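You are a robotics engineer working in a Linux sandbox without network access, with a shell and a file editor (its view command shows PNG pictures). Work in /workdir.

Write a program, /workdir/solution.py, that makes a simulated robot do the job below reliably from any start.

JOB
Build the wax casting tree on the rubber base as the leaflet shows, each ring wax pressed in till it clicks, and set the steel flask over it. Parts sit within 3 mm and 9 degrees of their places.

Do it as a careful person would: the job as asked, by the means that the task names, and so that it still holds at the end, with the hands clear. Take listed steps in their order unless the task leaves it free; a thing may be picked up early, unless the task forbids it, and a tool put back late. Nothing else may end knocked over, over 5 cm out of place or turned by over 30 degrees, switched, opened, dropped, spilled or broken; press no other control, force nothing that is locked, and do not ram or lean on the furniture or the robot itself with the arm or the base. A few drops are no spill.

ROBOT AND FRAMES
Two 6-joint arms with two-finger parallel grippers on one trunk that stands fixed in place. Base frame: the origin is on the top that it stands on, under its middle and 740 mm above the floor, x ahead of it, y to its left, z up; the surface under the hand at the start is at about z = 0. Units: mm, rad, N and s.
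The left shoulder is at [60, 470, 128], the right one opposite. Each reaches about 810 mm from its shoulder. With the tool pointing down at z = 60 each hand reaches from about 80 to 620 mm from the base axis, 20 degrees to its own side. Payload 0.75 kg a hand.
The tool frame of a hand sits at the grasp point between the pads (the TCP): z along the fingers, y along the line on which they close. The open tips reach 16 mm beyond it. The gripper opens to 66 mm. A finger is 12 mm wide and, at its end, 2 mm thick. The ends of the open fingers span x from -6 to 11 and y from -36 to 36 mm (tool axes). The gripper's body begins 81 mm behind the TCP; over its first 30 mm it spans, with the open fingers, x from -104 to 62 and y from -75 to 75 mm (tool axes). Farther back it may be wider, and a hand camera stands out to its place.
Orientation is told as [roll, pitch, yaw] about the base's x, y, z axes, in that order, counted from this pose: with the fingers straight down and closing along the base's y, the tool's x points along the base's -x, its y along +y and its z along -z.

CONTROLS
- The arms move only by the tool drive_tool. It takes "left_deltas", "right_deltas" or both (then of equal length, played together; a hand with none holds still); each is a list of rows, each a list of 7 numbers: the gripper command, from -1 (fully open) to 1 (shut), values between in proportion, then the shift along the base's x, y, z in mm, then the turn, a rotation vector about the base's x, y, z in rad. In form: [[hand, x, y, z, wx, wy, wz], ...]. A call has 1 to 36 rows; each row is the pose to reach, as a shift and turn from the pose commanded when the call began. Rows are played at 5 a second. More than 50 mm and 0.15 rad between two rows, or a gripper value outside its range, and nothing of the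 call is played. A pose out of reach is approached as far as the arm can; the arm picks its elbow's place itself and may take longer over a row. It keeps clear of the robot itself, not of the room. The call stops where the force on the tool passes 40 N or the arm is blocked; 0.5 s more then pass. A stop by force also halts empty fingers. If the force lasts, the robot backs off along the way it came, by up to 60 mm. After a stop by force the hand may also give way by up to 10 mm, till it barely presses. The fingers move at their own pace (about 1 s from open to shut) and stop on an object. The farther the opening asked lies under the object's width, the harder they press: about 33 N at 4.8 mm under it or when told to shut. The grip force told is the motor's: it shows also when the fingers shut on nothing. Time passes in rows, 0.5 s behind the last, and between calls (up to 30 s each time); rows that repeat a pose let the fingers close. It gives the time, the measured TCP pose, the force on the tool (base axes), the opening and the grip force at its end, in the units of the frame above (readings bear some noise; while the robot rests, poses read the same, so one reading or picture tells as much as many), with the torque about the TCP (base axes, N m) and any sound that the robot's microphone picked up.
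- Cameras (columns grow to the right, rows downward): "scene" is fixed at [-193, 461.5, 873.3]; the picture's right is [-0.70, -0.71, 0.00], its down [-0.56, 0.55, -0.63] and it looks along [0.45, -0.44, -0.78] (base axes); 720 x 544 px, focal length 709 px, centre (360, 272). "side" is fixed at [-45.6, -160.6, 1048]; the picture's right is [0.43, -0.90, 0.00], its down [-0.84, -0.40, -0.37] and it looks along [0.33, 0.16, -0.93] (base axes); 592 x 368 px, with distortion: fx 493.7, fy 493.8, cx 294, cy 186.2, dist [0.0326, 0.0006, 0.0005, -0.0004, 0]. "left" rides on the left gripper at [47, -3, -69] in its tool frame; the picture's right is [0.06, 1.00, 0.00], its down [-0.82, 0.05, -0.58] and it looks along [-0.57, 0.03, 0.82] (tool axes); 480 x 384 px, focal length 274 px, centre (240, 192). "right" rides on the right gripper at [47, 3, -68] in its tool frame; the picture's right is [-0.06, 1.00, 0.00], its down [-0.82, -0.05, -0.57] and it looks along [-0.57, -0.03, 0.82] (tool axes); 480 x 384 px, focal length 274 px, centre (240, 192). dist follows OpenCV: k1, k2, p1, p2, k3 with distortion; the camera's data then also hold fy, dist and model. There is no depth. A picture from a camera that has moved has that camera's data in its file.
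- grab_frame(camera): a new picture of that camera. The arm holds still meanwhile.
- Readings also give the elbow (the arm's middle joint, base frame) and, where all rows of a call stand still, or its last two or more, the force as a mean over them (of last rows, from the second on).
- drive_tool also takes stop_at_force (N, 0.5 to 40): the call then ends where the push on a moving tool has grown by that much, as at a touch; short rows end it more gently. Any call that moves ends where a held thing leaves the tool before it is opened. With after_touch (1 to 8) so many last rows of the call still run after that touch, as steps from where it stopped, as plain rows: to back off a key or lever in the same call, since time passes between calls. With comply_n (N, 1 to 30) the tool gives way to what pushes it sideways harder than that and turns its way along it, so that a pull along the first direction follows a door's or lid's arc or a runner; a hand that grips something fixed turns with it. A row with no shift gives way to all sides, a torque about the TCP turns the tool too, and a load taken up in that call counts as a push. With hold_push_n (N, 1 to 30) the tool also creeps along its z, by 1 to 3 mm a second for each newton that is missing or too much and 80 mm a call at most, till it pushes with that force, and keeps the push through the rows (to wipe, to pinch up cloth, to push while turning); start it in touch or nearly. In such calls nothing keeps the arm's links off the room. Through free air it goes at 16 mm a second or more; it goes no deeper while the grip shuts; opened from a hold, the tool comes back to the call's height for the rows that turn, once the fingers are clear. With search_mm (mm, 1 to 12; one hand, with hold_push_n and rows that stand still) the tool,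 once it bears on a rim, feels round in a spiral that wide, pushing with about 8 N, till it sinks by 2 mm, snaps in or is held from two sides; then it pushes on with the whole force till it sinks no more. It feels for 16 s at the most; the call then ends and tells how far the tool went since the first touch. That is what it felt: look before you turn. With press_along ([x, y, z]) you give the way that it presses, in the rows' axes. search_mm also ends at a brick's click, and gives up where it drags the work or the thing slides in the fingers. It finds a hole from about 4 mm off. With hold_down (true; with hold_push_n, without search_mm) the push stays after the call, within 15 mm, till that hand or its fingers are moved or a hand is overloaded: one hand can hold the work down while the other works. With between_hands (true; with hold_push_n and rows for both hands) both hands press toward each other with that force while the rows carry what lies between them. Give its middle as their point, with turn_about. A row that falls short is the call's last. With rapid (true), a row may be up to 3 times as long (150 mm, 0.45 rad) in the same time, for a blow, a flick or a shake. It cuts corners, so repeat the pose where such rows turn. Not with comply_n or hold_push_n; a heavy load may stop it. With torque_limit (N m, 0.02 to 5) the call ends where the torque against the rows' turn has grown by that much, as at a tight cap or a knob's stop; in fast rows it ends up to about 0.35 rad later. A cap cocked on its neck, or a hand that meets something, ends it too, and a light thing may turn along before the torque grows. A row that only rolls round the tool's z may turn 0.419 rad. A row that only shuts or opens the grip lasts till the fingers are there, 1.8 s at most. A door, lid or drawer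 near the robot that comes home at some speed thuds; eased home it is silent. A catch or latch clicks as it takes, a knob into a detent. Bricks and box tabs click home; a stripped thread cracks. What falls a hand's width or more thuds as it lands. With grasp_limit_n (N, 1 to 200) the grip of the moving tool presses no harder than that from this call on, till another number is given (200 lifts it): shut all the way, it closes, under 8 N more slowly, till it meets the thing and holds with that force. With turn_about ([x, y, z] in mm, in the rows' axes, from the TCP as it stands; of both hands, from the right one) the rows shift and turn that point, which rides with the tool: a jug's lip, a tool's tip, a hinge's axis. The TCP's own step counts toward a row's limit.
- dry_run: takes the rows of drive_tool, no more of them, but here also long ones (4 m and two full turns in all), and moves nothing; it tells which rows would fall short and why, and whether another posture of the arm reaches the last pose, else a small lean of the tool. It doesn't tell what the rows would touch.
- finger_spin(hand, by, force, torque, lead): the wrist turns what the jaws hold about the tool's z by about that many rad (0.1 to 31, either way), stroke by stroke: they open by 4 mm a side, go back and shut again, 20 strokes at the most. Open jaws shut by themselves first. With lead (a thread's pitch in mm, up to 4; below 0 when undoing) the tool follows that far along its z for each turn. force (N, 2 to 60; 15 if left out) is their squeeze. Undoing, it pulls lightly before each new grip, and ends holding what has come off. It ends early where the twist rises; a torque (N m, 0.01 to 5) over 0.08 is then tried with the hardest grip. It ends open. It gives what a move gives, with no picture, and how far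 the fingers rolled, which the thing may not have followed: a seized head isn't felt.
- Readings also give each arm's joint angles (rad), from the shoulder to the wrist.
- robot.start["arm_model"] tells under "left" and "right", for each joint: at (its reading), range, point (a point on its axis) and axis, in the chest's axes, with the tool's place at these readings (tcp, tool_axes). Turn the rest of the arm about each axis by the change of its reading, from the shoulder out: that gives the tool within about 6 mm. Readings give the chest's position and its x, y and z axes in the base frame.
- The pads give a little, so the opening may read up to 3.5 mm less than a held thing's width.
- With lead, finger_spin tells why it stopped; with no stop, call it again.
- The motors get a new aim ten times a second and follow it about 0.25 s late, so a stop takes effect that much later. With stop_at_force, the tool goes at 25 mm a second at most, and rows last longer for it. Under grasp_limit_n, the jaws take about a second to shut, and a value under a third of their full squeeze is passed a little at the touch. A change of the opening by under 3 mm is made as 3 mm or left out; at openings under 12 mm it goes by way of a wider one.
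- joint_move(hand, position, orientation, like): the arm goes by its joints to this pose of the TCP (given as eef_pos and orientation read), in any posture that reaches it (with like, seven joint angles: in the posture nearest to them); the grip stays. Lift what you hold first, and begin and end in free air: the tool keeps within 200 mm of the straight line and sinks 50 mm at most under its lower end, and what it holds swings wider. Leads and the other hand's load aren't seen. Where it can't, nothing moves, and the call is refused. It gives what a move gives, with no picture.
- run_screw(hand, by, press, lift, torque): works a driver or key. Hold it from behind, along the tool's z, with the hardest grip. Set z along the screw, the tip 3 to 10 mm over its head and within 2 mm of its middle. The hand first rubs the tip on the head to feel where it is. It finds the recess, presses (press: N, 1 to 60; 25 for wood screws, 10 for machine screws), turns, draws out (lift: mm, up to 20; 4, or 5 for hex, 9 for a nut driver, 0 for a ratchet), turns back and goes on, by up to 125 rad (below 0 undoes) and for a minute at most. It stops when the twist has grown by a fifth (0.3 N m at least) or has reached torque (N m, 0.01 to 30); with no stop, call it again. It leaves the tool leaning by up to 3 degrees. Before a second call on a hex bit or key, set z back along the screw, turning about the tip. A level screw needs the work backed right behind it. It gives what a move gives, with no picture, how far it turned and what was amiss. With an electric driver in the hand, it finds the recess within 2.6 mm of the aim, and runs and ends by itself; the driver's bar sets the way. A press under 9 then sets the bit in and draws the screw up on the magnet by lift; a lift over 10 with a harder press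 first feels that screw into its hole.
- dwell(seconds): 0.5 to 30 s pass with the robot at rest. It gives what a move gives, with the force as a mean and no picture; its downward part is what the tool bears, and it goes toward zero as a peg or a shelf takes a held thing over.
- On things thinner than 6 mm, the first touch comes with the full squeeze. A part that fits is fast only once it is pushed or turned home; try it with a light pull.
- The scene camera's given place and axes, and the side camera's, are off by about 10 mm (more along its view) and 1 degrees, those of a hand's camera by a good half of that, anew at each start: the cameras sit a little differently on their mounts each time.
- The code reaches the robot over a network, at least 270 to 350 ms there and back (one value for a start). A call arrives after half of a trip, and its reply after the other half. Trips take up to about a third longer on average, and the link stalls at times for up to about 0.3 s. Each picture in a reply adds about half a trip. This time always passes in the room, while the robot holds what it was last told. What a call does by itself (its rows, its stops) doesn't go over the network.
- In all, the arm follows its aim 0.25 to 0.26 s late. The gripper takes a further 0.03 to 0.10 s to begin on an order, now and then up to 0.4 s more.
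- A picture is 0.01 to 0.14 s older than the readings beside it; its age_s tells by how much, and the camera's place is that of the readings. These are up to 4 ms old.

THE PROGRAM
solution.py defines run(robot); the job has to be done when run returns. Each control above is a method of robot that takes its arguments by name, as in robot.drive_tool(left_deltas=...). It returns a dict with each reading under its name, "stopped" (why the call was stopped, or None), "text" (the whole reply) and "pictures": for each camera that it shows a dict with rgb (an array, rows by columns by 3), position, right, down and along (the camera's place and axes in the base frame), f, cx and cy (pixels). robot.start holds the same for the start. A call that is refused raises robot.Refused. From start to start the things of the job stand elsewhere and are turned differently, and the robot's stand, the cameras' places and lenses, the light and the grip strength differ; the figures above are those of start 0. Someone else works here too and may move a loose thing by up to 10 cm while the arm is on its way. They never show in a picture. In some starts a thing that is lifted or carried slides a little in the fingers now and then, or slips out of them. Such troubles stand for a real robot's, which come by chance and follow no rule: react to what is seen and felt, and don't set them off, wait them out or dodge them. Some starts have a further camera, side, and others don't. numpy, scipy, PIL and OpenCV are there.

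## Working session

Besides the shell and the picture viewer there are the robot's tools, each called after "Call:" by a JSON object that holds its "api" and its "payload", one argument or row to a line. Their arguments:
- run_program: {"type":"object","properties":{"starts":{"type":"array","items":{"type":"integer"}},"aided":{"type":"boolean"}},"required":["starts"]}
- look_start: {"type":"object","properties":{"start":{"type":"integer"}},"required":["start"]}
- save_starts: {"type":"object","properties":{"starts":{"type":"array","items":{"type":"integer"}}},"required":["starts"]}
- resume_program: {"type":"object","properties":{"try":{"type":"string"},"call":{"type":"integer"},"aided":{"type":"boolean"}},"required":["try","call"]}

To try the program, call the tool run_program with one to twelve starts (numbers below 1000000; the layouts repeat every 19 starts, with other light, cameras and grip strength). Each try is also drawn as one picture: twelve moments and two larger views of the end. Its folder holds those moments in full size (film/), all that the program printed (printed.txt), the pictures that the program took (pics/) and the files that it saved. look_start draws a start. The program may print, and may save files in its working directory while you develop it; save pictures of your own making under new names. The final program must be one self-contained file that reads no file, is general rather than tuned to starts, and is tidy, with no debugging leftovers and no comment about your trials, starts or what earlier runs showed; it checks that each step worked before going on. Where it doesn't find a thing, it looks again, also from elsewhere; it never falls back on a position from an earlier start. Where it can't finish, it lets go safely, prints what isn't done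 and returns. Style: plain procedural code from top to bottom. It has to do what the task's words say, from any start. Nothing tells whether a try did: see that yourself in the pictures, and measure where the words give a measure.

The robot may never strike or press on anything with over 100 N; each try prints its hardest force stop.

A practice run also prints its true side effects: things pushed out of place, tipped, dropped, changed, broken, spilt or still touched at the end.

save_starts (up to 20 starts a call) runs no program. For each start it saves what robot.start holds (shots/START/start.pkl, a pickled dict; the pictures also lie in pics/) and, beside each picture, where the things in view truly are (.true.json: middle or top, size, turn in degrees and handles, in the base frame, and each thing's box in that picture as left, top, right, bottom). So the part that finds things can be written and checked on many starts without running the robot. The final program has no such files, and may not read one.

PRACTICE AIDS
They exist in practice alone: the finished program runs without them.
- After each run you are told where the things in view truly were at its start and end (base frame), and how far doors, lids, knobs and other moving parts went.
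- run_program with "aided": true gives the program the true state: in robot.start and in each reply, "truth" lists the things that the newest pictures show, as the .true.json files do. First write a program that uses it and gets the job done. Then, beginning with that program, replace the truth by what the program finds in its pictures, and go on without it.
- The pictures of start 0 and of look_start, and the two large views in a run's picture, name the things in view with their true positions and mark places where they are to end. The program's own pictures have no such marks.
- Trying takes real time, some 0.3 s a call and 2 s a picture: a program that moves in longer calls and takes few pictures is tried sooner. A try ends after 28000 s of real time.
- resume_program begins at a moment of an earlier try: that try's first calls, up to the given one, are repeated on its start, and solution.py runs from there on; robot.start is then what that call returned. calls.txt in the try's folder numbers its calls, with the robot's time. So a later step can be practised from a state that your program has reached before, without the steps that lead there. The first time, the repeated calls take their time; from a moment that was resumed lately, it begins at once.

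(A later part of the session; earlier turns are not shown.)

```bash
cd /workdir && wc -l src/*.py && cat build.py ed.py && cat src/p1.py
```

```text
   50 src/dev.py
   16 src/e1.py
  233 src/p1.py
  242 src/p2.py
  147 src/p3.py
  236 src/p4.py
  107 src/p5.py
  137 src/p6.py
  120 src/p7.py
  325 src/p8.py
   12 src/surv.py
 1625 total
import sys,glob
s=''.join(open(f).read() for f in sorted(glob.glob('/workdir/src/p*.py'))).rstrip()+'\n'
open('/workdir/sol.py','w').write(s)
for extra in sys.argv[1:]: s+='\n\n'+open(f'/workdir/src/{extra}.py').read()
open('/workdir/solution.py','w').write(s)
def sub(f,a,b):
    f=f if '/' in f or '.' in f else f'/workdir/src/{f}.py'
    s=open(f).read(); assert s.count(a)==1,(f,a,s.count(a)); open(f,'w').write(s.replace(a,b))
def redef(f,name,text):
    import re
    f=f'/workdir/src/{f}.py'; s=open(f).read()
    m=re.search(r'^def '+name+r'\(.*?(?=^\S|\Z)(?<=\n\n\n)',s,re.S|re.M) or re.search(r'^def '+name+r'\(.*\Z',s,re.S|re.M)
    assert m,name
    open(f,'w').write(s[:m.start()]+(text.strip('\n')+'\n\n\n' if text.strip() else '')+s[m.end():])
"""Builds the wax casting tree on the rubber base and sets the flask over it.

Each part has a 3D model whose outline is fitted to the hand cameras' pictures.
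A survey of the table finds the parts and calibrates both arms. Then the parts
are fetched in the leaflet's order, lined up by sight, seated and checked.
Units are mm, rad and N. Poses are 4 x 4 matrices in the base frame. A hand's
frame has the tool's axes and its origin midway between the fingertips.
"""
from types import SimpleNamespace as Record

import cv2
import numpy as np
from scipy.spatial import cKDTree
from scipy.spatial.transform import Rotation

PI = np.pi
UP = np.array([0., 0., 1.])
world = Record(robot=None, arms=[], things=[], base=None)


class Trouble(Exception):
    """A step did not work as planned."""


# ---------------------------------------------------------------- poses

def pose(R=np.eye(3), p=(0, 0, 0)):
    T = np.eye(4)
    T[:3, :3], T[:3, 3] = R, p
    return T


def turn(x=0., y=0., z=0.):
    return pose(cv2.Rodrigues(np.array([x, y, z], float))[0])


def shift(x=0., y=0., z=0.):
    return pose(p=(x, y, z))


def inv(T):
    return pose(T[:3, :3].T, -T[:3, 3] @ T[:3, :3])


def apply(T, points):
    return np.asarray(points) @ T[:3, :3].T + T[:3, 3]


def nudge(T, d):
    """T shifted by d[:3] and turned about its own origin by d[3:6]."""
    return pose(turn(*d[3:6])[:3, :3] @ T[:3, :3], T[:3, 3] + d[:3])


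def diff(A, B):
    """The nudge that takes B to A."""
    return np.r_[A[:3, 3] - B[:3, 3], Rotation.from_matrix(A[:3, :3] @ B[:3, :3].T).as_rotvec()]


def norm(v):
    return np.linalg.norm(v, axis=-1)


def apart(A, B):
    return norm(A[:2, 3] - B[:2, 3])


def yaw_of(T):
    return np.arctan2(T[1, 0], T[0, 0])


def on_table(x, y, yaw=0.):
    return shift(x, y) @ turn(z=yaw)


def upright(T):
    return shift(*T[:3, 3]) @ turn(z=yaw_of(T))


def trust(sigmas, frame=np.eye(4), T=None):
    """Information matrix of a pose T that may shift along and turn about the frame's axes by so much."""
    A = np.kron(np.eye(2), frame[:3, :3].T)
    if T is not None:
        A[:3, 3:] = np.cross(frame[:3, 3] - T[:3, 3], frame[:3, :3].T)
    return A.T @ np.diag(np.asarray(sigmas, float) ** -2) @ A


# ---------------------------------------------------------------- shapes

def subdivide(rows, step):
    out = []
    for a, b in zip(rows, rows[1:]):
        n = max(1, int(np.ceil(norm(b - a).max() / step)))
        out += [a + (b - a) * k / n for k in range(n)]
    return np.array(out + [rows[-1]])


def loft(loops, step=7):
    """Outward-facing quads that join a series of closed loops."""
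    G = np.asarray(loops, float)
    G = subdivide(subdivide(np.concatenate([G, G[:, :1]], 1), step).swapaxes(0, 1), step)
    Q = np.stack([G[:-1, :-1], G[1:, :-1], G[1:, 1:], G[:-1, 1:]], 2).reshape(-1, 4, 3)
    volume = (np.cross(Q[:, 2] - Q[:, 0], Q[:, 3] - Q[:, 1]) * Q.mean(1)).sum()
    return Q if volume > 0 else Q[:, ::-1]


def lathe(profile, sides=24):
    """A profile of (radius, z) spun about z; four sides give a square bar."""
    a = (np.arange(sides) + .5) * 2 * PI / sides
    k = 2 ** .5 if sides == 4 else 1 + (PI / sides) ** 2 / 5
    return loft([np.c_[r * k * np.cos(a), r * k * np.sin(a), np.full(sides, z)] for r, z in profile])


def stack(sections, step=7):
    """A solid through rectangles given as (x0, x1, y0, y1, z)."""
    L = [np.array([[a, c, z], [b, c, z], [b, d, z], [a, d, z]], float) for a, b, c, d, z in sections]
    return loft([L[0] * 0 + L[0].mean(0)] + L + [L[-1] * 0 + L[-1].mean(0)], step)


def box(x0, x1, y0, y1, z0, z1):
    return stack([(x0, x1, y0, y1, z0), (x0, x1, y0, y1, z1)])


def tube(r0, r1, z0, z1, bevel=0.):
    b = max(bevel, .01)
    return [(r0, z0), (r1 - b, z0), (r1, z0 + b), (r1, z1 - b), (r1 - b, z1), (r0, z1), (r0, z0)]


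def mesh(*solids):
    """Faces of the solids, and points along their convex edges with both faces' normals."""
    normals, edges = [], []
    for Q in solids:
        N = np.cross(Q[:, 2] - Q[:, 0], Q[:, 3] - Q[:, 1])
        N /= norm(N)[:, None]
        normals.append(N)
        A, B = Q.reshape(-1, 3), np.roll(Q, -1, 1).reshape(-1, 3)
        real = norm(B - A) > 1e-6
        A, B, N = A[real], B[real], np.repeat(N, 4, 0)[real]
        i, j = cKDTree(A + B).query_pairs(1e-5, output_type='ndarray').T
        convex = (np.cross(N[i], N[j]) * (B - A)[i]).sum(1) > .01 * norm(B - A)[i]
        for a, b, n1, n2 in zip(A[i[convex]], B[i[convex]], N[i[convex]], N[j[convex]]):
            n = int(np.ceil(norm(b - a) / 1.5))
            edges += [(a + (b - a) * (k + .5) / n, (b - a) / n, n1, n2) for k in range(n)]
    quads = np.concatenate(solids)
    corners = quads.reshape(-1, 3)
    cloud = corners[np.unique((corners / 2.5).round(), axis=0, return_index=True)[1]]
    low, high = corners.min(0), corners.max(0)
    return Record(quads=quads, normals=np.concatenate(normals), centres=quads.mean(1), edges=np.array(edges),
                  cloud=cloud, middle=(low + high) / 2, radius=norm(corners - (low + high) / 2).max())


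def ring_mesh(*head):
    """A ring in the xz plane about its origin, with its stem along -z."""
    band = apply(turn(x=PI / 2), lathe(tube(8.5, 10.52, -3.55, 3.55, .5), 40))
    stem = lathe([(0, -STEM_TIP), (1.5, -STEM_TIP), (2, 2.5 - STEM_TIP), (2, -COLLAR), (3.6, -COLLAR),
                  (3.6, -11.7), (2.6, -11.7), (2.6, -10.2), (0, -10.2)], 16)
    return mesh(band, stem, *head)


def runner_mesh():
    branch = [box(7.5, 23.3, -2.9, 2.9, .8, 5.95),
              lathe([(0, 0), (5.12, 0), (5.12, 11.95), (0, 11.95)]) + [BRANCH, 0, 0]]
    return mesh(lathe(tube(4.3, 8.27, 0, 11.95, .55), 4),
                *[apply(quarter, solid) for solid in branch for quarter in QUARTERS])


QUARTERS = [turn(z=k * PI / 2) for k in range(4)]
BRANCH = 27.5      # from a runner's middle to its sockets
COLLAR = 13.7      # from a ring's middle to the collar that seats on a socket
STEM_TIP = 20.7    # from a ring's middle to the end of its stem
FINGER = [(-4.9, 4.9, 0, 1.9, 0), (-28.6, 17.8, 6.6, 30.6, -65), (-32, 25, 7.8, 31, -77), (-32, 25, 9, 31, -96)]
SHAPES = dict(
    base=mesh(lathe([(0, 0), (52.4, 0), (52.4, 15.8), (51.7, 16.5), (48, 16.5), (47, 5), (14, 5), (10, 22),
                     (0, 22)], 64)),
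    rod=mesh(box(-4, 4, -4, 4, 0, 76)),
    runner=runner_mesh(),
    spacer=mesh(lathe(tube(6, 8.9, 0, 34, .2), 32)),
    blue=ring_mesh(),
    green=ring_mesh(box(-6.5, 6.5, -4.9, 4.9, 8.7, 12)),
    purple=ring_mesh(lathe([(0, 8.3), (4.6, 8.3), (7, 10.5), (7, 13), (4.7, 14.8), (0, 14.8)])),
    flask=mesh(lathe(tube(43.5, 45, 0, 120), 64)),
    rack=mesh(box(-15.7, 15.7, -110, 110, 0, 16.3)),
    block=mesh(box(-19.7, 19.7, -24.7, 24.7, 0, 23.7)),
    leaflet=mesh(stack([(0, 193, -210, 210, 0), (134, 136, -210, 210, 265)], 14)),
    post=mesh(lathe([(0, 0), (52, 0), (52, 45), (40, 75), (28, 110), (28, 400), (0, 400)])),
    pedestal=mesh(lathe([(0, 0), (108, 0), (108, 12), (70, 14), (65, 130), (0, 130)])),
    finger=mesh(stack(FINGER)),
    thumb=mesh(stack([(a, b, -d, -c, z) for a, b, c, d, z in FINGER])))

# The ways that each kind of thing rests: its pose over a spot of the table,
# and the turn about the vertical after which it looks the same (0: any turn).
RESTS = dict(
    base=dict(upright=(shift(), 0)),
    flask=dict(upright=(shift(), 0)),
    rod=dict(racked=(shift(z=4), PI / 2), lying=(shift(0, 38, 4) @ turn(x=PI / 2), PI)),
    runner=dict(upright=(shift(), PI / 2), inverted=(shift(z=12) @ turn(x=PI), PI / 2)),
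    spacer=dict(upright=(shift(), 0), lying=(shift(0, 17, 9) @ turn(x=PI / 2), PI)),
    blue=dict(racked=(shift(z=16 + COLLAR), PI), lying=(shift(z=4) @ turn(x=PI / 2), 2 * PI)),
    green=dict(lying=(shift(z=4.5) @ turn(x=1.52), 2 * PI)),
    purple=dict(lying=(shift(z=5.4) @ turn(x=1.43), 2 * PI)))
KINDS = dict(black=['base'], red=['rod', 'spacer'], orange=['runner'], yellow=['runner'],
             blue=['blue'], green=['green'], purple=['purple'])


def new_thing(kind, colour, T, rest=None):
    """A thing's pose T counts from its owner: the table (None), another thing or an arm."""
    return Record(kind=kind, colour=colour, shape=SHAPES[kind], T=T, rest=rest, owner=None, seat=None)


def place(thing):
    return thing.T if thing.owner is None else place(thing.owner) @ thing.T


def put(thing, T, owner):
    thing.T, thing.owner = (T if owner is None else inv(place(owner)) @ T), owner


def all_but(*things):
    return [t for t in world.things if not any(t is u for u in things)]


def loose(kind, colour):
    return [t for t in world.things if (t.kind, t.colour) == (kind, colour) and t.owner is None]


def load(owner):
    """All that an arm holds, or that is mounted on a thing."""
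    return [u for t in world.things if t.owner is owner for u in [t] + load(t)]


def tree():
    return [world.base] + load(world.base)
```

```bash
cd /workdir && cat src/p2.py
```

```text
# ---------------------------------------------------------------- pictures

HUES = dict(red=(-20, 10), orange=(10, 24), wood=(24, 39), yellow=(39, 60), green=(110, 165),
            blue=(205, 245), purple=(255, 305))


def colour_cast(rgb):
    pixels = rgb[::4, ::4].reshape(-1, 3).astype(float)
    grey = pixels[(pixels.min(1) > 60) & (np.ptp(pixels, axis=1) < .3 * pixels.max(1))]
    return np.median(grey / grey.mean(1, keepdims=True), 0) if len(grey) else np.ones(3)


def develop(pic):
    """Adds brightness, colour and a soft mask for each colour of thing to a picture."""
    image = (pic.rgb / pic.arm.cast).astype(np.float32)
    ycc = cv2.cvtColor(image, cv2.COLOR_RGB2YCrCb)
    pic.luma, pic.chroma = ycc[..., 0].copy(), ycc[..., 1:].copy()
    hue, sat, value = cv2.split(cv2.cvtColor(cv2.GaussianBlur(image, (0, 0), .7), cv2.COLOR_RGB2HSV))
    hue = (hue + 30) % 360 - 30
    vivid = np.clip((sat * value - 4) / (value * .11 + 4) - .5, 0, 1)
    pic.masks = {name: vivid * ((hue > a) & (hue <= b)) for name, (a, b) in HUES.items()}
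    pic.masks['black'] = (1 - vivid) * np.clip((88 - pic.luma) / 16, 0, 1)
    return pic


def project(pic, points):
    P = (points - pic.T[:3, 3]) @ pic.T[:3, :3]
    return P[..., :2] / np.maximum(P[..., 2:], 1) * pic.f + pic.centre


def ray(pic, pixel):
    return pic.T[:3, :3] @ np.r_[(pixel - pic.centre) / pic.f, 1]


def ground(pic, pixel, z):
    """The point at height z that a pixel shows."""
    way = ray(pic, pixel)
    return pic.T[:3, 3] + way * (z - pic.T[2, 3]) / min(way[2], -.05)


def in_view(pic, pixels, border=4):
    return ((pixels > border) & (pixels < np.array(pic.rgb.shape[1::-1]) - 1 - border)).all(-1)


def sample(image, pixels, mode=cv2.INTER_LINEAR):
    return cv2.remap(image, pixels.astype(np.float32), None, mode, borderMode=cv2.BORDER_REPLICATE)


def fingers(pic):
    return [(SHAPES['finger'], pic.hand @ shift(y=pic.opening / 2), 'black'),
            (SHAPES['thumb'], pic.hand @ shift(y=-pic.opening / 2), 'black')]


def render(pic, items):
    """A picture of the (shape, pose, colour) items in which a pixel holds its item's number."""
    labels = np.zeros(pic.rgb.shape[:2], np.uint8)
    faces, numbers = [], []
    for k, (shape, T, _) in enumerate(items):
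        eye = apply(inv(T), pic.T[:3, 3])
        quads = apply(T, shape.quads[(shape.normals * (shape.centres - eye)).sum(1) < 0])
        faces.append(quads[((quads - pic.T[:3, 3]) @ pic.T[:3, 2]).min(1) > 4])
        numbers += [k + 1] * len(faces[-1])
    faces = np.concatenate(faces)
    corners = (project(pic, faces) * 16).round().astype(np.int32)
    for k in np.argsort(-norm(faces.mean(1) - pic.T[:3, 3])):
        cv2.fillConvexPoly(labels, corners[k], numbers[k], 8, 4)
    return labels


def neighbours(pic, group):
    """The fingers, and the other things that may overlap the group in the picture."""
    def cone(thing):
        way = apply(place(thing), thing.shape.middle) - pic.T[:3, 3]
        return way / norm(way), np.arcsin(min(1, thing.shape.radius / norm(way)))
    cones = [cone(t) for t in group]
    items = fingers(pic)
    for thing in all_but(*group):
        way, width = cone(thing)
        if thing.colour and any(way @ w > np.cos(width + a) for w, a in cones):
            items.append((thing.shape, place(thing), thing.colour))
    return items


def outline(pic, items, k, labels):
    """Points of item k's visible outline, with outward normals and lengths in the picture."""
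    shape, T, colour = items[k]
    point, along, n1, n2 = shape.edges.swapaxes(0, 1)
    view = point - apply(inv(T), pic.T[:3, 3])
    side = (n1 * view).sum(1)
    rim = (point[:, 2] > 119.995) & (norm(point[:, :2]) > 44.5) & (colour == 'steel')
    keep = (side * (n2 * view).sum(1) < 0) | rim
    keep[keep] = in_view(pic, project(pic, apply(T, point[keep])))
    points = apply(T, point[keep])
    if not keep.any():
        return points, np.zeros((0, 2)), np.zeros(0)
    pixels = project(pic, points)
    step = project(pic, apply(T, (point + along)[keep])) - pixels
    length = norm(step) + 1e-9
    normal = step[:, ::-1] * [1, -1] * (np.sign(side[keep]) / length)[:, None]
    seen = sample(labels, pixels[:, None] + normal[:, None] * np.array([[-.7], [2], [3.5]]), cv2.INTER_NEAREST)
    alike = np.array([False] + [c == colour for _, _, c in items])
    good = (seen[:, 0] == k + 1) & (rim[keep] | ~alike[seen[:, 1:]].any(1))
    return points[good], normal[good], np.minimum(length[good], 6)


def find_edges(pic, colour, pixels, normal, reach):
    """Where along each normal this colour ends, and whether such an edge shows."""
    s = np.arange(-reach - 3, reach + 3.1, .5)
    lines = pixels[:, None] + normal[:, None] * s[:, None]
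    luma = sample(pic.luma, lines)
    slope = luma[:, 8:-4] - luma[:, 4:-8]
    if colour == 'steel':
        slope, weight = abs(slope), .5
    elif colour == 'black':
        weight = .3 * sample(pic.masks[colour], lines)[:, 2:-10]
    else:
        mask = sample(pic.masks[colour], lines)
        chroma = sample(pic.chroma, lines) * (100 / (cv2.GaussianBlur(luma, (0, 1), 2.2) + 15))[..., None] ** .3
        slope = np.hypot(norm(chroma[:, 8:-4] - chroma[:, 4:-8]), .3 * slope)
        weight = np.maximum(mask[:, 2:-10], mask[:, 4:-8]) * (1 - .9 * mask[:, 11:-1])
    s = s[7:-7]
    a, b, c = slope[:, :-2], slope[:, 1:-1], slope[:, 2:]
    merit = (slope * weight)[:, 1:-1] * np.exp(-.5 * (s / reach) ** 2) * ((b >= a) & (b > c))
    best = np.arange(len(pixels)), merit.argmax(1)
    offset = s[best[1]] + np.clip(.25 * (a - c)[best] / np.minimum((a - 2 * b + c)[best], -1e-6), -.5, .5)
    return pixels + normal * offset[:, None], merit[best] > 1.5


def slide_onto(pic, items, count, reach):
    """The picture shift that lays the first items best on their colours."""
    labels = render(pic, items)
    x, y, w, h = cv2.boundingRect(((labels > 0) & (labels <= count)).astype(np.uint8))
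    if w == 0:
        return np.zeros(2)
    clear = render(pic, fingers(pic)) == 0
    grid = np.arange(-reach, reach + 1)
    merit = -.02 * (grid[:, None] ** 2 + grid ** 2)
    for colour in {c for _, _, c in items[:count]} - {'steel'}:
        own = np.isin(labels[y:y + h, x:x + w], [k + 1 for k in range(count) if items[k][2] == colour])
        mask = np.pad((pic.masks[colour] - .4) * clear, reach)[y:y + h + 2 * reach, x:x + w + 2 * reach]
        merit = merit + cv2.matchTemplate(mask, own.astype(np.float32), cv2.TM_CCORR)
    return np.array(cv2.minMaxLoc(merit)[3], float) - reach


def fit(pic, group, prior, slide=0, reaches=(6, 4, 2), anchor=None):
    """Fits things that move as one to a picture, giving a new pose of the first of them.

    prior tells how well the anchor (by default the present pose) is known.
    The score is the share of the visible outline that lies on edges.
    """
    T = place(group[0])
    anchor = T if anchor is None else anchor
    members = [(t.shape, inv(T) @ place(t), t.colour) for t in group]
    others = neighbours(pic, group)
    result, blur = Record(T=T, score=0., length=0., info=np.zeros((6, 6))), 0.
    if slide:
        middle = apply(T, group[0].shape.middle)
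        pixel = project(pic, middle)
        moved = slide_onto(pic, [(s, T @ G, c) for s, G, c in members] + others, len(group), slide)
        J = (project(pic, middle + np.eye(3)) - pixel).T
        T = shift(*np.linalg.solve(J.T @ J + prior[:3, :3] * .01, J.T @ moved)) @ T
    for reach in reaches:
        items = [(s, T @ G, c) for s, G, c in members] + others
        labels = render(pic, items)
        rows = []
        for k, thing in enumerate(group):
            points, normal, length = outline(pic, items, k, labels)
            if len(points):
                rows.append((apply(inv(T), points), normal, length,
                             *find_edges(pic, thing.colour, project(pic, points), normal, reach)))
        if not rows:
            return result
        local, normal, length, edge, found = (np.concatenate(column) for column in zip(*rows))
        for _ in range(4):
            points = apply(T, local)
            P = apply(inv(pic.T), points)
            miss = ((edge - project(pic, points)) * normal).sum(1)
            slope = (np.c_[normal, -(normal * P[:, :2]).sum(1) / P[:, 2]] * pic.f / P[:, 2:]) @ pic.T[:3, :3].T
            J = np.c_[slope, np.cross(points - T[:3, 3], slope)]
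            weight = found * length / 8 / (1 + ((miss - blur) / (.3 + reach / 3)) ** 2) ** 2
            share = weight / (weight.sum() + 16)  # blur moves all edges in or out alike
            blur, gain = share @ miss, (J - share @ J).T * weight
            info = gain @ J
            T = nudge(T, np.linalg.solve(info + prior, gain @ miss - prior @ diff(T, anchor)))
        result = Record(T=T, score=length @ (found & (abs(miss) < 1.2)) / length.sum(), length=length.sum(), info=info)
    return result


def recognise(pic, colour, blob, slack):
    """The resting thing that best explains a blob of colour, or None."""
    pixel = np.argwhere(blob).mean(0)[::-1]
    guesses = []
    for kind in KINDS[colour]:
        for rest, (lie, period) in RESTS[kind].items():
            shape, tried = SHAPES[kind], []
            for yaw in np.arange(0, period, PI / 10) if period else [0]:
                T = turn(z=yaw) @ lie
                middle = apply(T, shape.middle)
                T = shift(*(ground(pic, pixel, middle[2]) - middle)) @ T
                holders = [(t.shape, t.T, t.colour) for t in world.things
                           if rest == 'racked' and t.colour == 'wood' and apart(t.T, T) < t.shape.radius]
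                drawn = cv2.findNonZero((render(pic, [(shape, T, colour)] + holders) == 1).astype(np.uint8))
                if drawn is None or not .3 < blob.sum() / len(drawn) < 2.5:
                    continue
                centre = drawn[:, 0].mean(0)
                moved = np.clip((drawn[:, 0] + pixel - centre).round().astype(int), 0, np.array(blob.shape[::-1]) - 1)
                common = blob[moved[:, 1], moved[:, 0]].sum()
                T = shift(*(ground(pic, pixel, middle[2]) - ground(pic, centre, middle[2]))) @ T
                tried.append((common / (len(drawn) + blob.sum() - common), new_thing(kind, colour, T, rest)))
            guesses += sorted(tried, key=lambda g: -g[0])[:3 if period > PI else 1]
    best = None
    for overlap, thing in guesses:
        if overlap > max(.4, max(g[0] for g in guesses) - .2):
            thing.fit = fit(pic, [thing], trust([10, 10, slack, slack / 250, slack / 250, .3]), reaches=(6, 4, 3, 2))
            thing.T = thing.fit.T
            drawn = render(pic, [(thing.shape, thing.T, colour)] + neighbours(pic, [thing])) == 1
            thing.merit = (thing.fit.score + (drawn & blob).sum() / (drawn | blob).sum()) / 2
            if thing.merit > (best.merit if best else .62):
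                best = thing
    return best


def detect(pic, colour, slack=2.):
    """The things of a colour that rest in full view, apart from the known ones."""
    known = [(t.shape, place(t), t.colour) for t in world.things if t.colour == colour or t.kind == 'leaflet']
    labels = render(pic, fingers(pic) + known)
    hidden = cv2.dilate(np.isin(labels, (1, 2)).astype(np.uint8), np.ones((5, 5))) > 0
    hidden[[0, -1]] = hidden[:, [0, -1]] = True
    taken = cv2.dilate((labels > 2).astype(np.uint8), np.ones((7, 7))) > 0
    mask = (pic.masks[colour] > .5).astype(np.uint8)
    mask = cv2.morphologyEx(mask, cv2.MORPH_OPEN if colour == 'black' else cv2.MORPH_CLOSE, np.ones((3, 3)))
    count, blobs, stats, centres = cv2.connectedComponentsWithStats(mask)
    found = []
    for k in range(1, count):
        x, y, _ = ground(pic, centres[k], 5)
        if stats[k, 4] > 40 and -120 < x < 680 and abs(y) < 600 and norm([x, y, 0] - pic.T[:3, 3]) < 560:
            blob = blobs == k
            if hidden[blob].sum() < .3 * stats[k, 4] ** .5 and taken[blob].mean() < .5:
                found.append(recognise(pic, colour, blob, slack))
    return [thing for thing in found if thing]
```

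```bash
cd /workdir && cat src/p3.py src/dev.py
```

```text
# ---------------------------------------------------------------- arms

UPPER_ARM, FOREARM, TOOL_LENGTH = np.array([59.5, 0, 300]), 300., 199.75
JOINT_LOW = np.array([-3., -1.7, .42, -2.9, .25, -2.95])
JOINT_HIGH = np.array([3., 1.19, 3., 2.9, 2.15, 2.95])
# How far the joints end beyond their aim after a falling move and after a rising move.
USUAL_LAG = np.array([[.003, .027, .008, .003, .004, .002], [-.003, .005, -.003, -.003, -.002, -.002]])
STIFFNESS = np.array([43, 265, 227, 10, 37, 10]) * 1e3
TIPS = shift(4, 0, 15)
DOWN = turn(y=PI)


def camera_pose(shot):
    u, _, v = np.linalg.svd(np.c_[shot['right'], shot['down'], shot['along']])
    return pose(u @ v, shot['position'])


def tool_reading(name, reply):
    return pose(Rotation.from_euler('xyz', reply[name + '_orientation']).as_matrix(), reply[name + '_eef_pos']) @ DOWN


def new_arm(name, start):
    """errors holds 6 joint offsets, 4 joint sags per N m, and a nudge of the hand on the wrist."""
    read = tool_reading(name, start)
    shot = start['pictures'].get(name) or world.robot.grab_frame(camera=name)['pictures'][name]
    camera = inv(read) @ camera_pose(shot)
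    shoulder = np.add(start['arm_model'][name]['point'][1], start['chest position'])
    arm = Record(name=name, shoulder=shoulder, side=np.sign(shoulder[1]), errors=np.zeros(16), cast=np.ones(3),
                 camera=inv(TIPS) @ camera, aim=read, aim_known=False, grip=-1., lag=USUAL_LAG.copy(), owner=None)
    take_readings(arm, start)
    return arm


def joints(arm, tool):
    """Joint angles for a tool pose, with the elbow up; a pose out of reach gives a straight arm."""
    wrist = apply(tool, [0, 0, -TOOL_LENGTH]) - arm.shoulder
    upper, crook = norm(UPPER_ARM), np.arctan2(UPPER_ARM[0], UPPER_ARM[2])
    bend = np.arccos(np.clip((wrist @ wrist - upper ** 2 - FOREARM ** 2) / (2 * upper * FOREARM), -1, 1))
    lean = np.arctan2(norm(wrist[:2]), wrist[2]) - np.arctan2(FOREARM * np.sin(bend), upper + FOREARM * np.cos(bend))
    waist = np.arctan2(wrist[1], wrist[0])
    M = turn(y=-lean - bend) @ turn(z=-waist) @ tool
    return np.array([waist, lean - crook, bend + crook, np.arctan2(M[1, 2], M[0, 2]),
                     np.arccos(np.clip(M[2, 2], -1, 1)), np.arctan2(M[2, 1], -M[2, 0])])


def chain(arm, q):
    """A point on each joint's axis, the axes, and the tool's pose."""
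    frames = [shift(*arm.shoulder) @ turn(z=q[0])]
    for link in (turn(y=q[1]), shift(*UPPER_ARM) @ turn(y=q[2]), shift(z=FOREARM) @ turn(z=q[3]),
                 turn(y=q[4]), turn(z=q[5])):
        frames.append(frames[-1] @ link)
    frames = np.array(frames)
    return frames[:, :3, 3], frames[range(6), :3, [2, 1, 1, 2, 1, 2]], frames[5] @ shift(z=TOOL_LENGTH)


def jacobian(arm, q, point):
    origins, axes, _ = chain(arm, q)
    return np.r_[np.cross(axes, point - origins).T, axes.T]


def error_terms(arm, q):
    """How the joint offsets and the sag under the arm's own weight add to the joint angles."""
    origins, axes, tool = chain(arm, q)
    torque = np.zeros(6)
    for n, mass, centre in ((2, .8, .3 * origins[1] + .7 * origins[2]), (3, .75, .4 * origins[2] + .6 * origins[3]),
                            (6, .85, apply(tool, [-12, 0, -115]))):
        torque[:n] += np.cross(axes[:n], centre - origins[:n])[:, 2] * -.00981 * mass
    return np.c_[np.eye(6), np.diag(torque)[:, 1:5]]


def true_hand(arm, read):
    q = joints(arm, read)
    return chain(arm, q + error_terms(arm, q) @ arm.errors[:10])[2] @ nudge(TIPS, arm.errors[10:])


def joints_for(arm, hand):
    """The joint readings at which the hand truly has this pose."""
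    q = joints(arm, hand @ inv(nudge(TIPS, arm.errors[10:])))
    return q - error_terms(arm, q) @ arm.errors[:10]


def joint_room(arm, hand):
    q = joints(arm, hand @ inv(TIPS)) - arm.errors[:6]
    return min((q - JOINT_LOW).min(), (JOINT_HIGH - q).min())


def take_readings(arm, reply):
    arm.reply, arm.read, arm.opening = reply, tool_reading(arm.name, reply), reply[arm.name + '_opening']
    arm.T = true_hand(arm, arm.read)


def drive(arm, aims, **options):
    """Plays tool poses as rows."""
    for first in range(0, len(aims), 36):
        part = aims[first:first + 36]
        rows = [[arm.grip, *diff(aim, arm.aim).tolist()] for aim in part]
        take_readings(arm, world.robot.drive_tool(**{arm.name + '_deltas': rows}, **options))
        arm.aim = part[-1]
        if arm.reply['stopped']:
            arm.aim, arm.aim_known = arm.read, False
            raise Trouble(f'the {arm.name} arm was stopped: {arm.reply["stopped"]}')


def pin_aim(arm):
    """Rows count from the commanded pose; an absolute move in free air makes that known again."""
    if not arm.aim_known:
        angles = Rotation.from_matrix((arm.aim @ DOWN)[:3, :3]).as_euler('xyz')
        try:
            take_readings(arm, world.robot.joint_move(hand=arm.name, position=arm.aim[:3, 3].tolist(),
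                                                      orientation=angles.tolist(),
                                                      like=arm.reply[arm.name + '_joint angles']))
            arm.aim_known = True
        except world.robot.Refused:
            pass


def move(arm, stations, step=40.):
    """Drives from the present aim through these joint angles, by at most step mm a row."""
    aims, q = [], joints(arm, arm.aim)
    for goal in stations:
        goal = np.clip(goal, JOINT_LOW - .025, JOINT_HIGH + .025)
        for n in range(1, 200):
            way = [chain(arm, q + (goal - q) * k / n)[2] for k in range(n + 1)]
            if all(norm(d[:3]) < step and norm(d[3:]) < .145 for d in map(diff, way[1:], way)):
                break
        aims, q = aims + way[1:], goal
    drive(arm, aims)


def set_opening(arm, opening, **options):
    arm.grip = float(np.clip(1 - opening / 33, -1, 1))
    drive(arm, [arm.aim] * 2, **options)


def look(arm):
    shot = world.robot.grab_frame(camera=arm.name)['pictures'][arm.name]
    pic = Record(arm=arm, rgb=shot['rgb'], f=shot['f'], centre=np.array([shot['cx'], shot['cy']]) - .5,
                 read=arm.read, opening=arm.opening)
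    locate_camera(pic)
    return develop(pic)


def locate_camera(pic):
    pic.hand = true_hand(pic.arm, pic.read)
    pic.T = pic.hand @ pic.arm.camera


import pickle as _pk, time as _tm, os as _os, sys as _sys, glob as _gl
np.set_printoptions(precision=2,suppress=True,linewidth=220)
_sys.path.insert(0,'/workdir')
class _Dev:
    def __init__(s,robot,n=0):
        s.r=robot;s.n=n;s.Refused=robot.Refused;s.start=robot.start;s.truth={};s.t0=_tm.time();s.time=0
        s.f=open('log.txt','w',buffering=1);s.c=open('replies.txt','w',buffering=1);s.note(robot.start)
    def note(s,rep):
        for t in rep.get('truth') or []: s.truth.setdefault(t['name'],[])
        if rep.get('truth'): s.last_truth=rep['truth']
    def __getattr__(s,name):
        fn=getattr(s.r,name)
        def call(**kw):
            s.n+=1;rep=fn(**kw);s.note(rep);s.time=rep.get('time',s.time)
            if name!='grab_frame':
                h=kw.get('hand') or ('left' if 'left_deltas' in kw else 'right')
                skip=('left_','right_','left joints','right joints','chest','time','pictures','text','truth','stops so')
                extra={k:v for k,v in rep.items() if not k.startswith(skip) and v}
                opt={k:(len(v) if 'deltas' in k else v) for k,v in kw.items() if k not in('position','orientation','like','hand')}
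                s.c.write(f"#{s.n} t{rep.get('time')} {name[:5]} {opt} {rep.get(h+'_eef_pos')} F{rep.get(h+'_ft_force')} o{rep.get(h+'_opening')} g{rep.get(h+'_finger_force')} {extra or ''}\n")
            return rep
        return call
def log(*a):
    if world.robot is not None and isinstance(world.robot,_Dev): print(f'#{world.robot.n}',*a,file=world.robot.f)
    else: print(*a)
def _strip():
    for t in world.things: t.shape=None
    s=_pk.dumps({k:v for k,v in vars(world).items() if k!='robot'})
    for t in world.things: t.shape=SHAPES[t.kind]
    return s
def _unstrip(s):
    vars(world).update(_pk.loads(s))
    for t in world.things: t.shape=SHAPES[t.kind]
    for a in world.arms: vars(a).setdefault('lag',USUAL_LAG.copy());a.owner=None
def checkpoint(tag=''):
    open(f'ck_{world.robot.n}.pkl','wb').write(_strip());log('CHECKPOINT',tag,f'real {_tm.time()-world.robot.t0:.0f}s sim {world.robot.time:.0f}s')
def resume(robot,folder,n):
    _unstrip(open(f'/workdir/runs/{folder}/ck_{n}.pkl','rb').read());world.robot=_Dev(robot,n)
_look=look
def look(arm):
    pic=_look(arm);pic.n=world.robot.n
    _os.makedirs('v',exist_ok=True)
    _pk.dump((arm.name,{k:v for k,v in vars(pic).items() if k not in('arm','luma','chroma','masks','rgb')},cv2.imencode('.png',pic.rgb)[1],_strip(),getattr(world.robot,'__dict__',{}).get('last_truth')),open(f'v/{pic.n}.pkl','wb'))
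    return pic
def load_pic(folder,n):
    name,d,png,w,truth=_pk.load(open(f'/workdir/runs/{folder}/v/{n}.pkl','rb'));_unstrip(w)
    return develop(Record(arm=[a for a in world.arms if a.name==name][0],rgb=cv2.imdecode(png,1),truth=truth,**d))
def find(kind,colour=None): return [t for t in world.things if t.kind==kind and colour in(None,t.colour) and t.owner is None]
def tru(word):
    return [(t['centre'],t.get('yaw'),t.get('tilt')) for t in world.robot.last_truth if word in t['name']]
```

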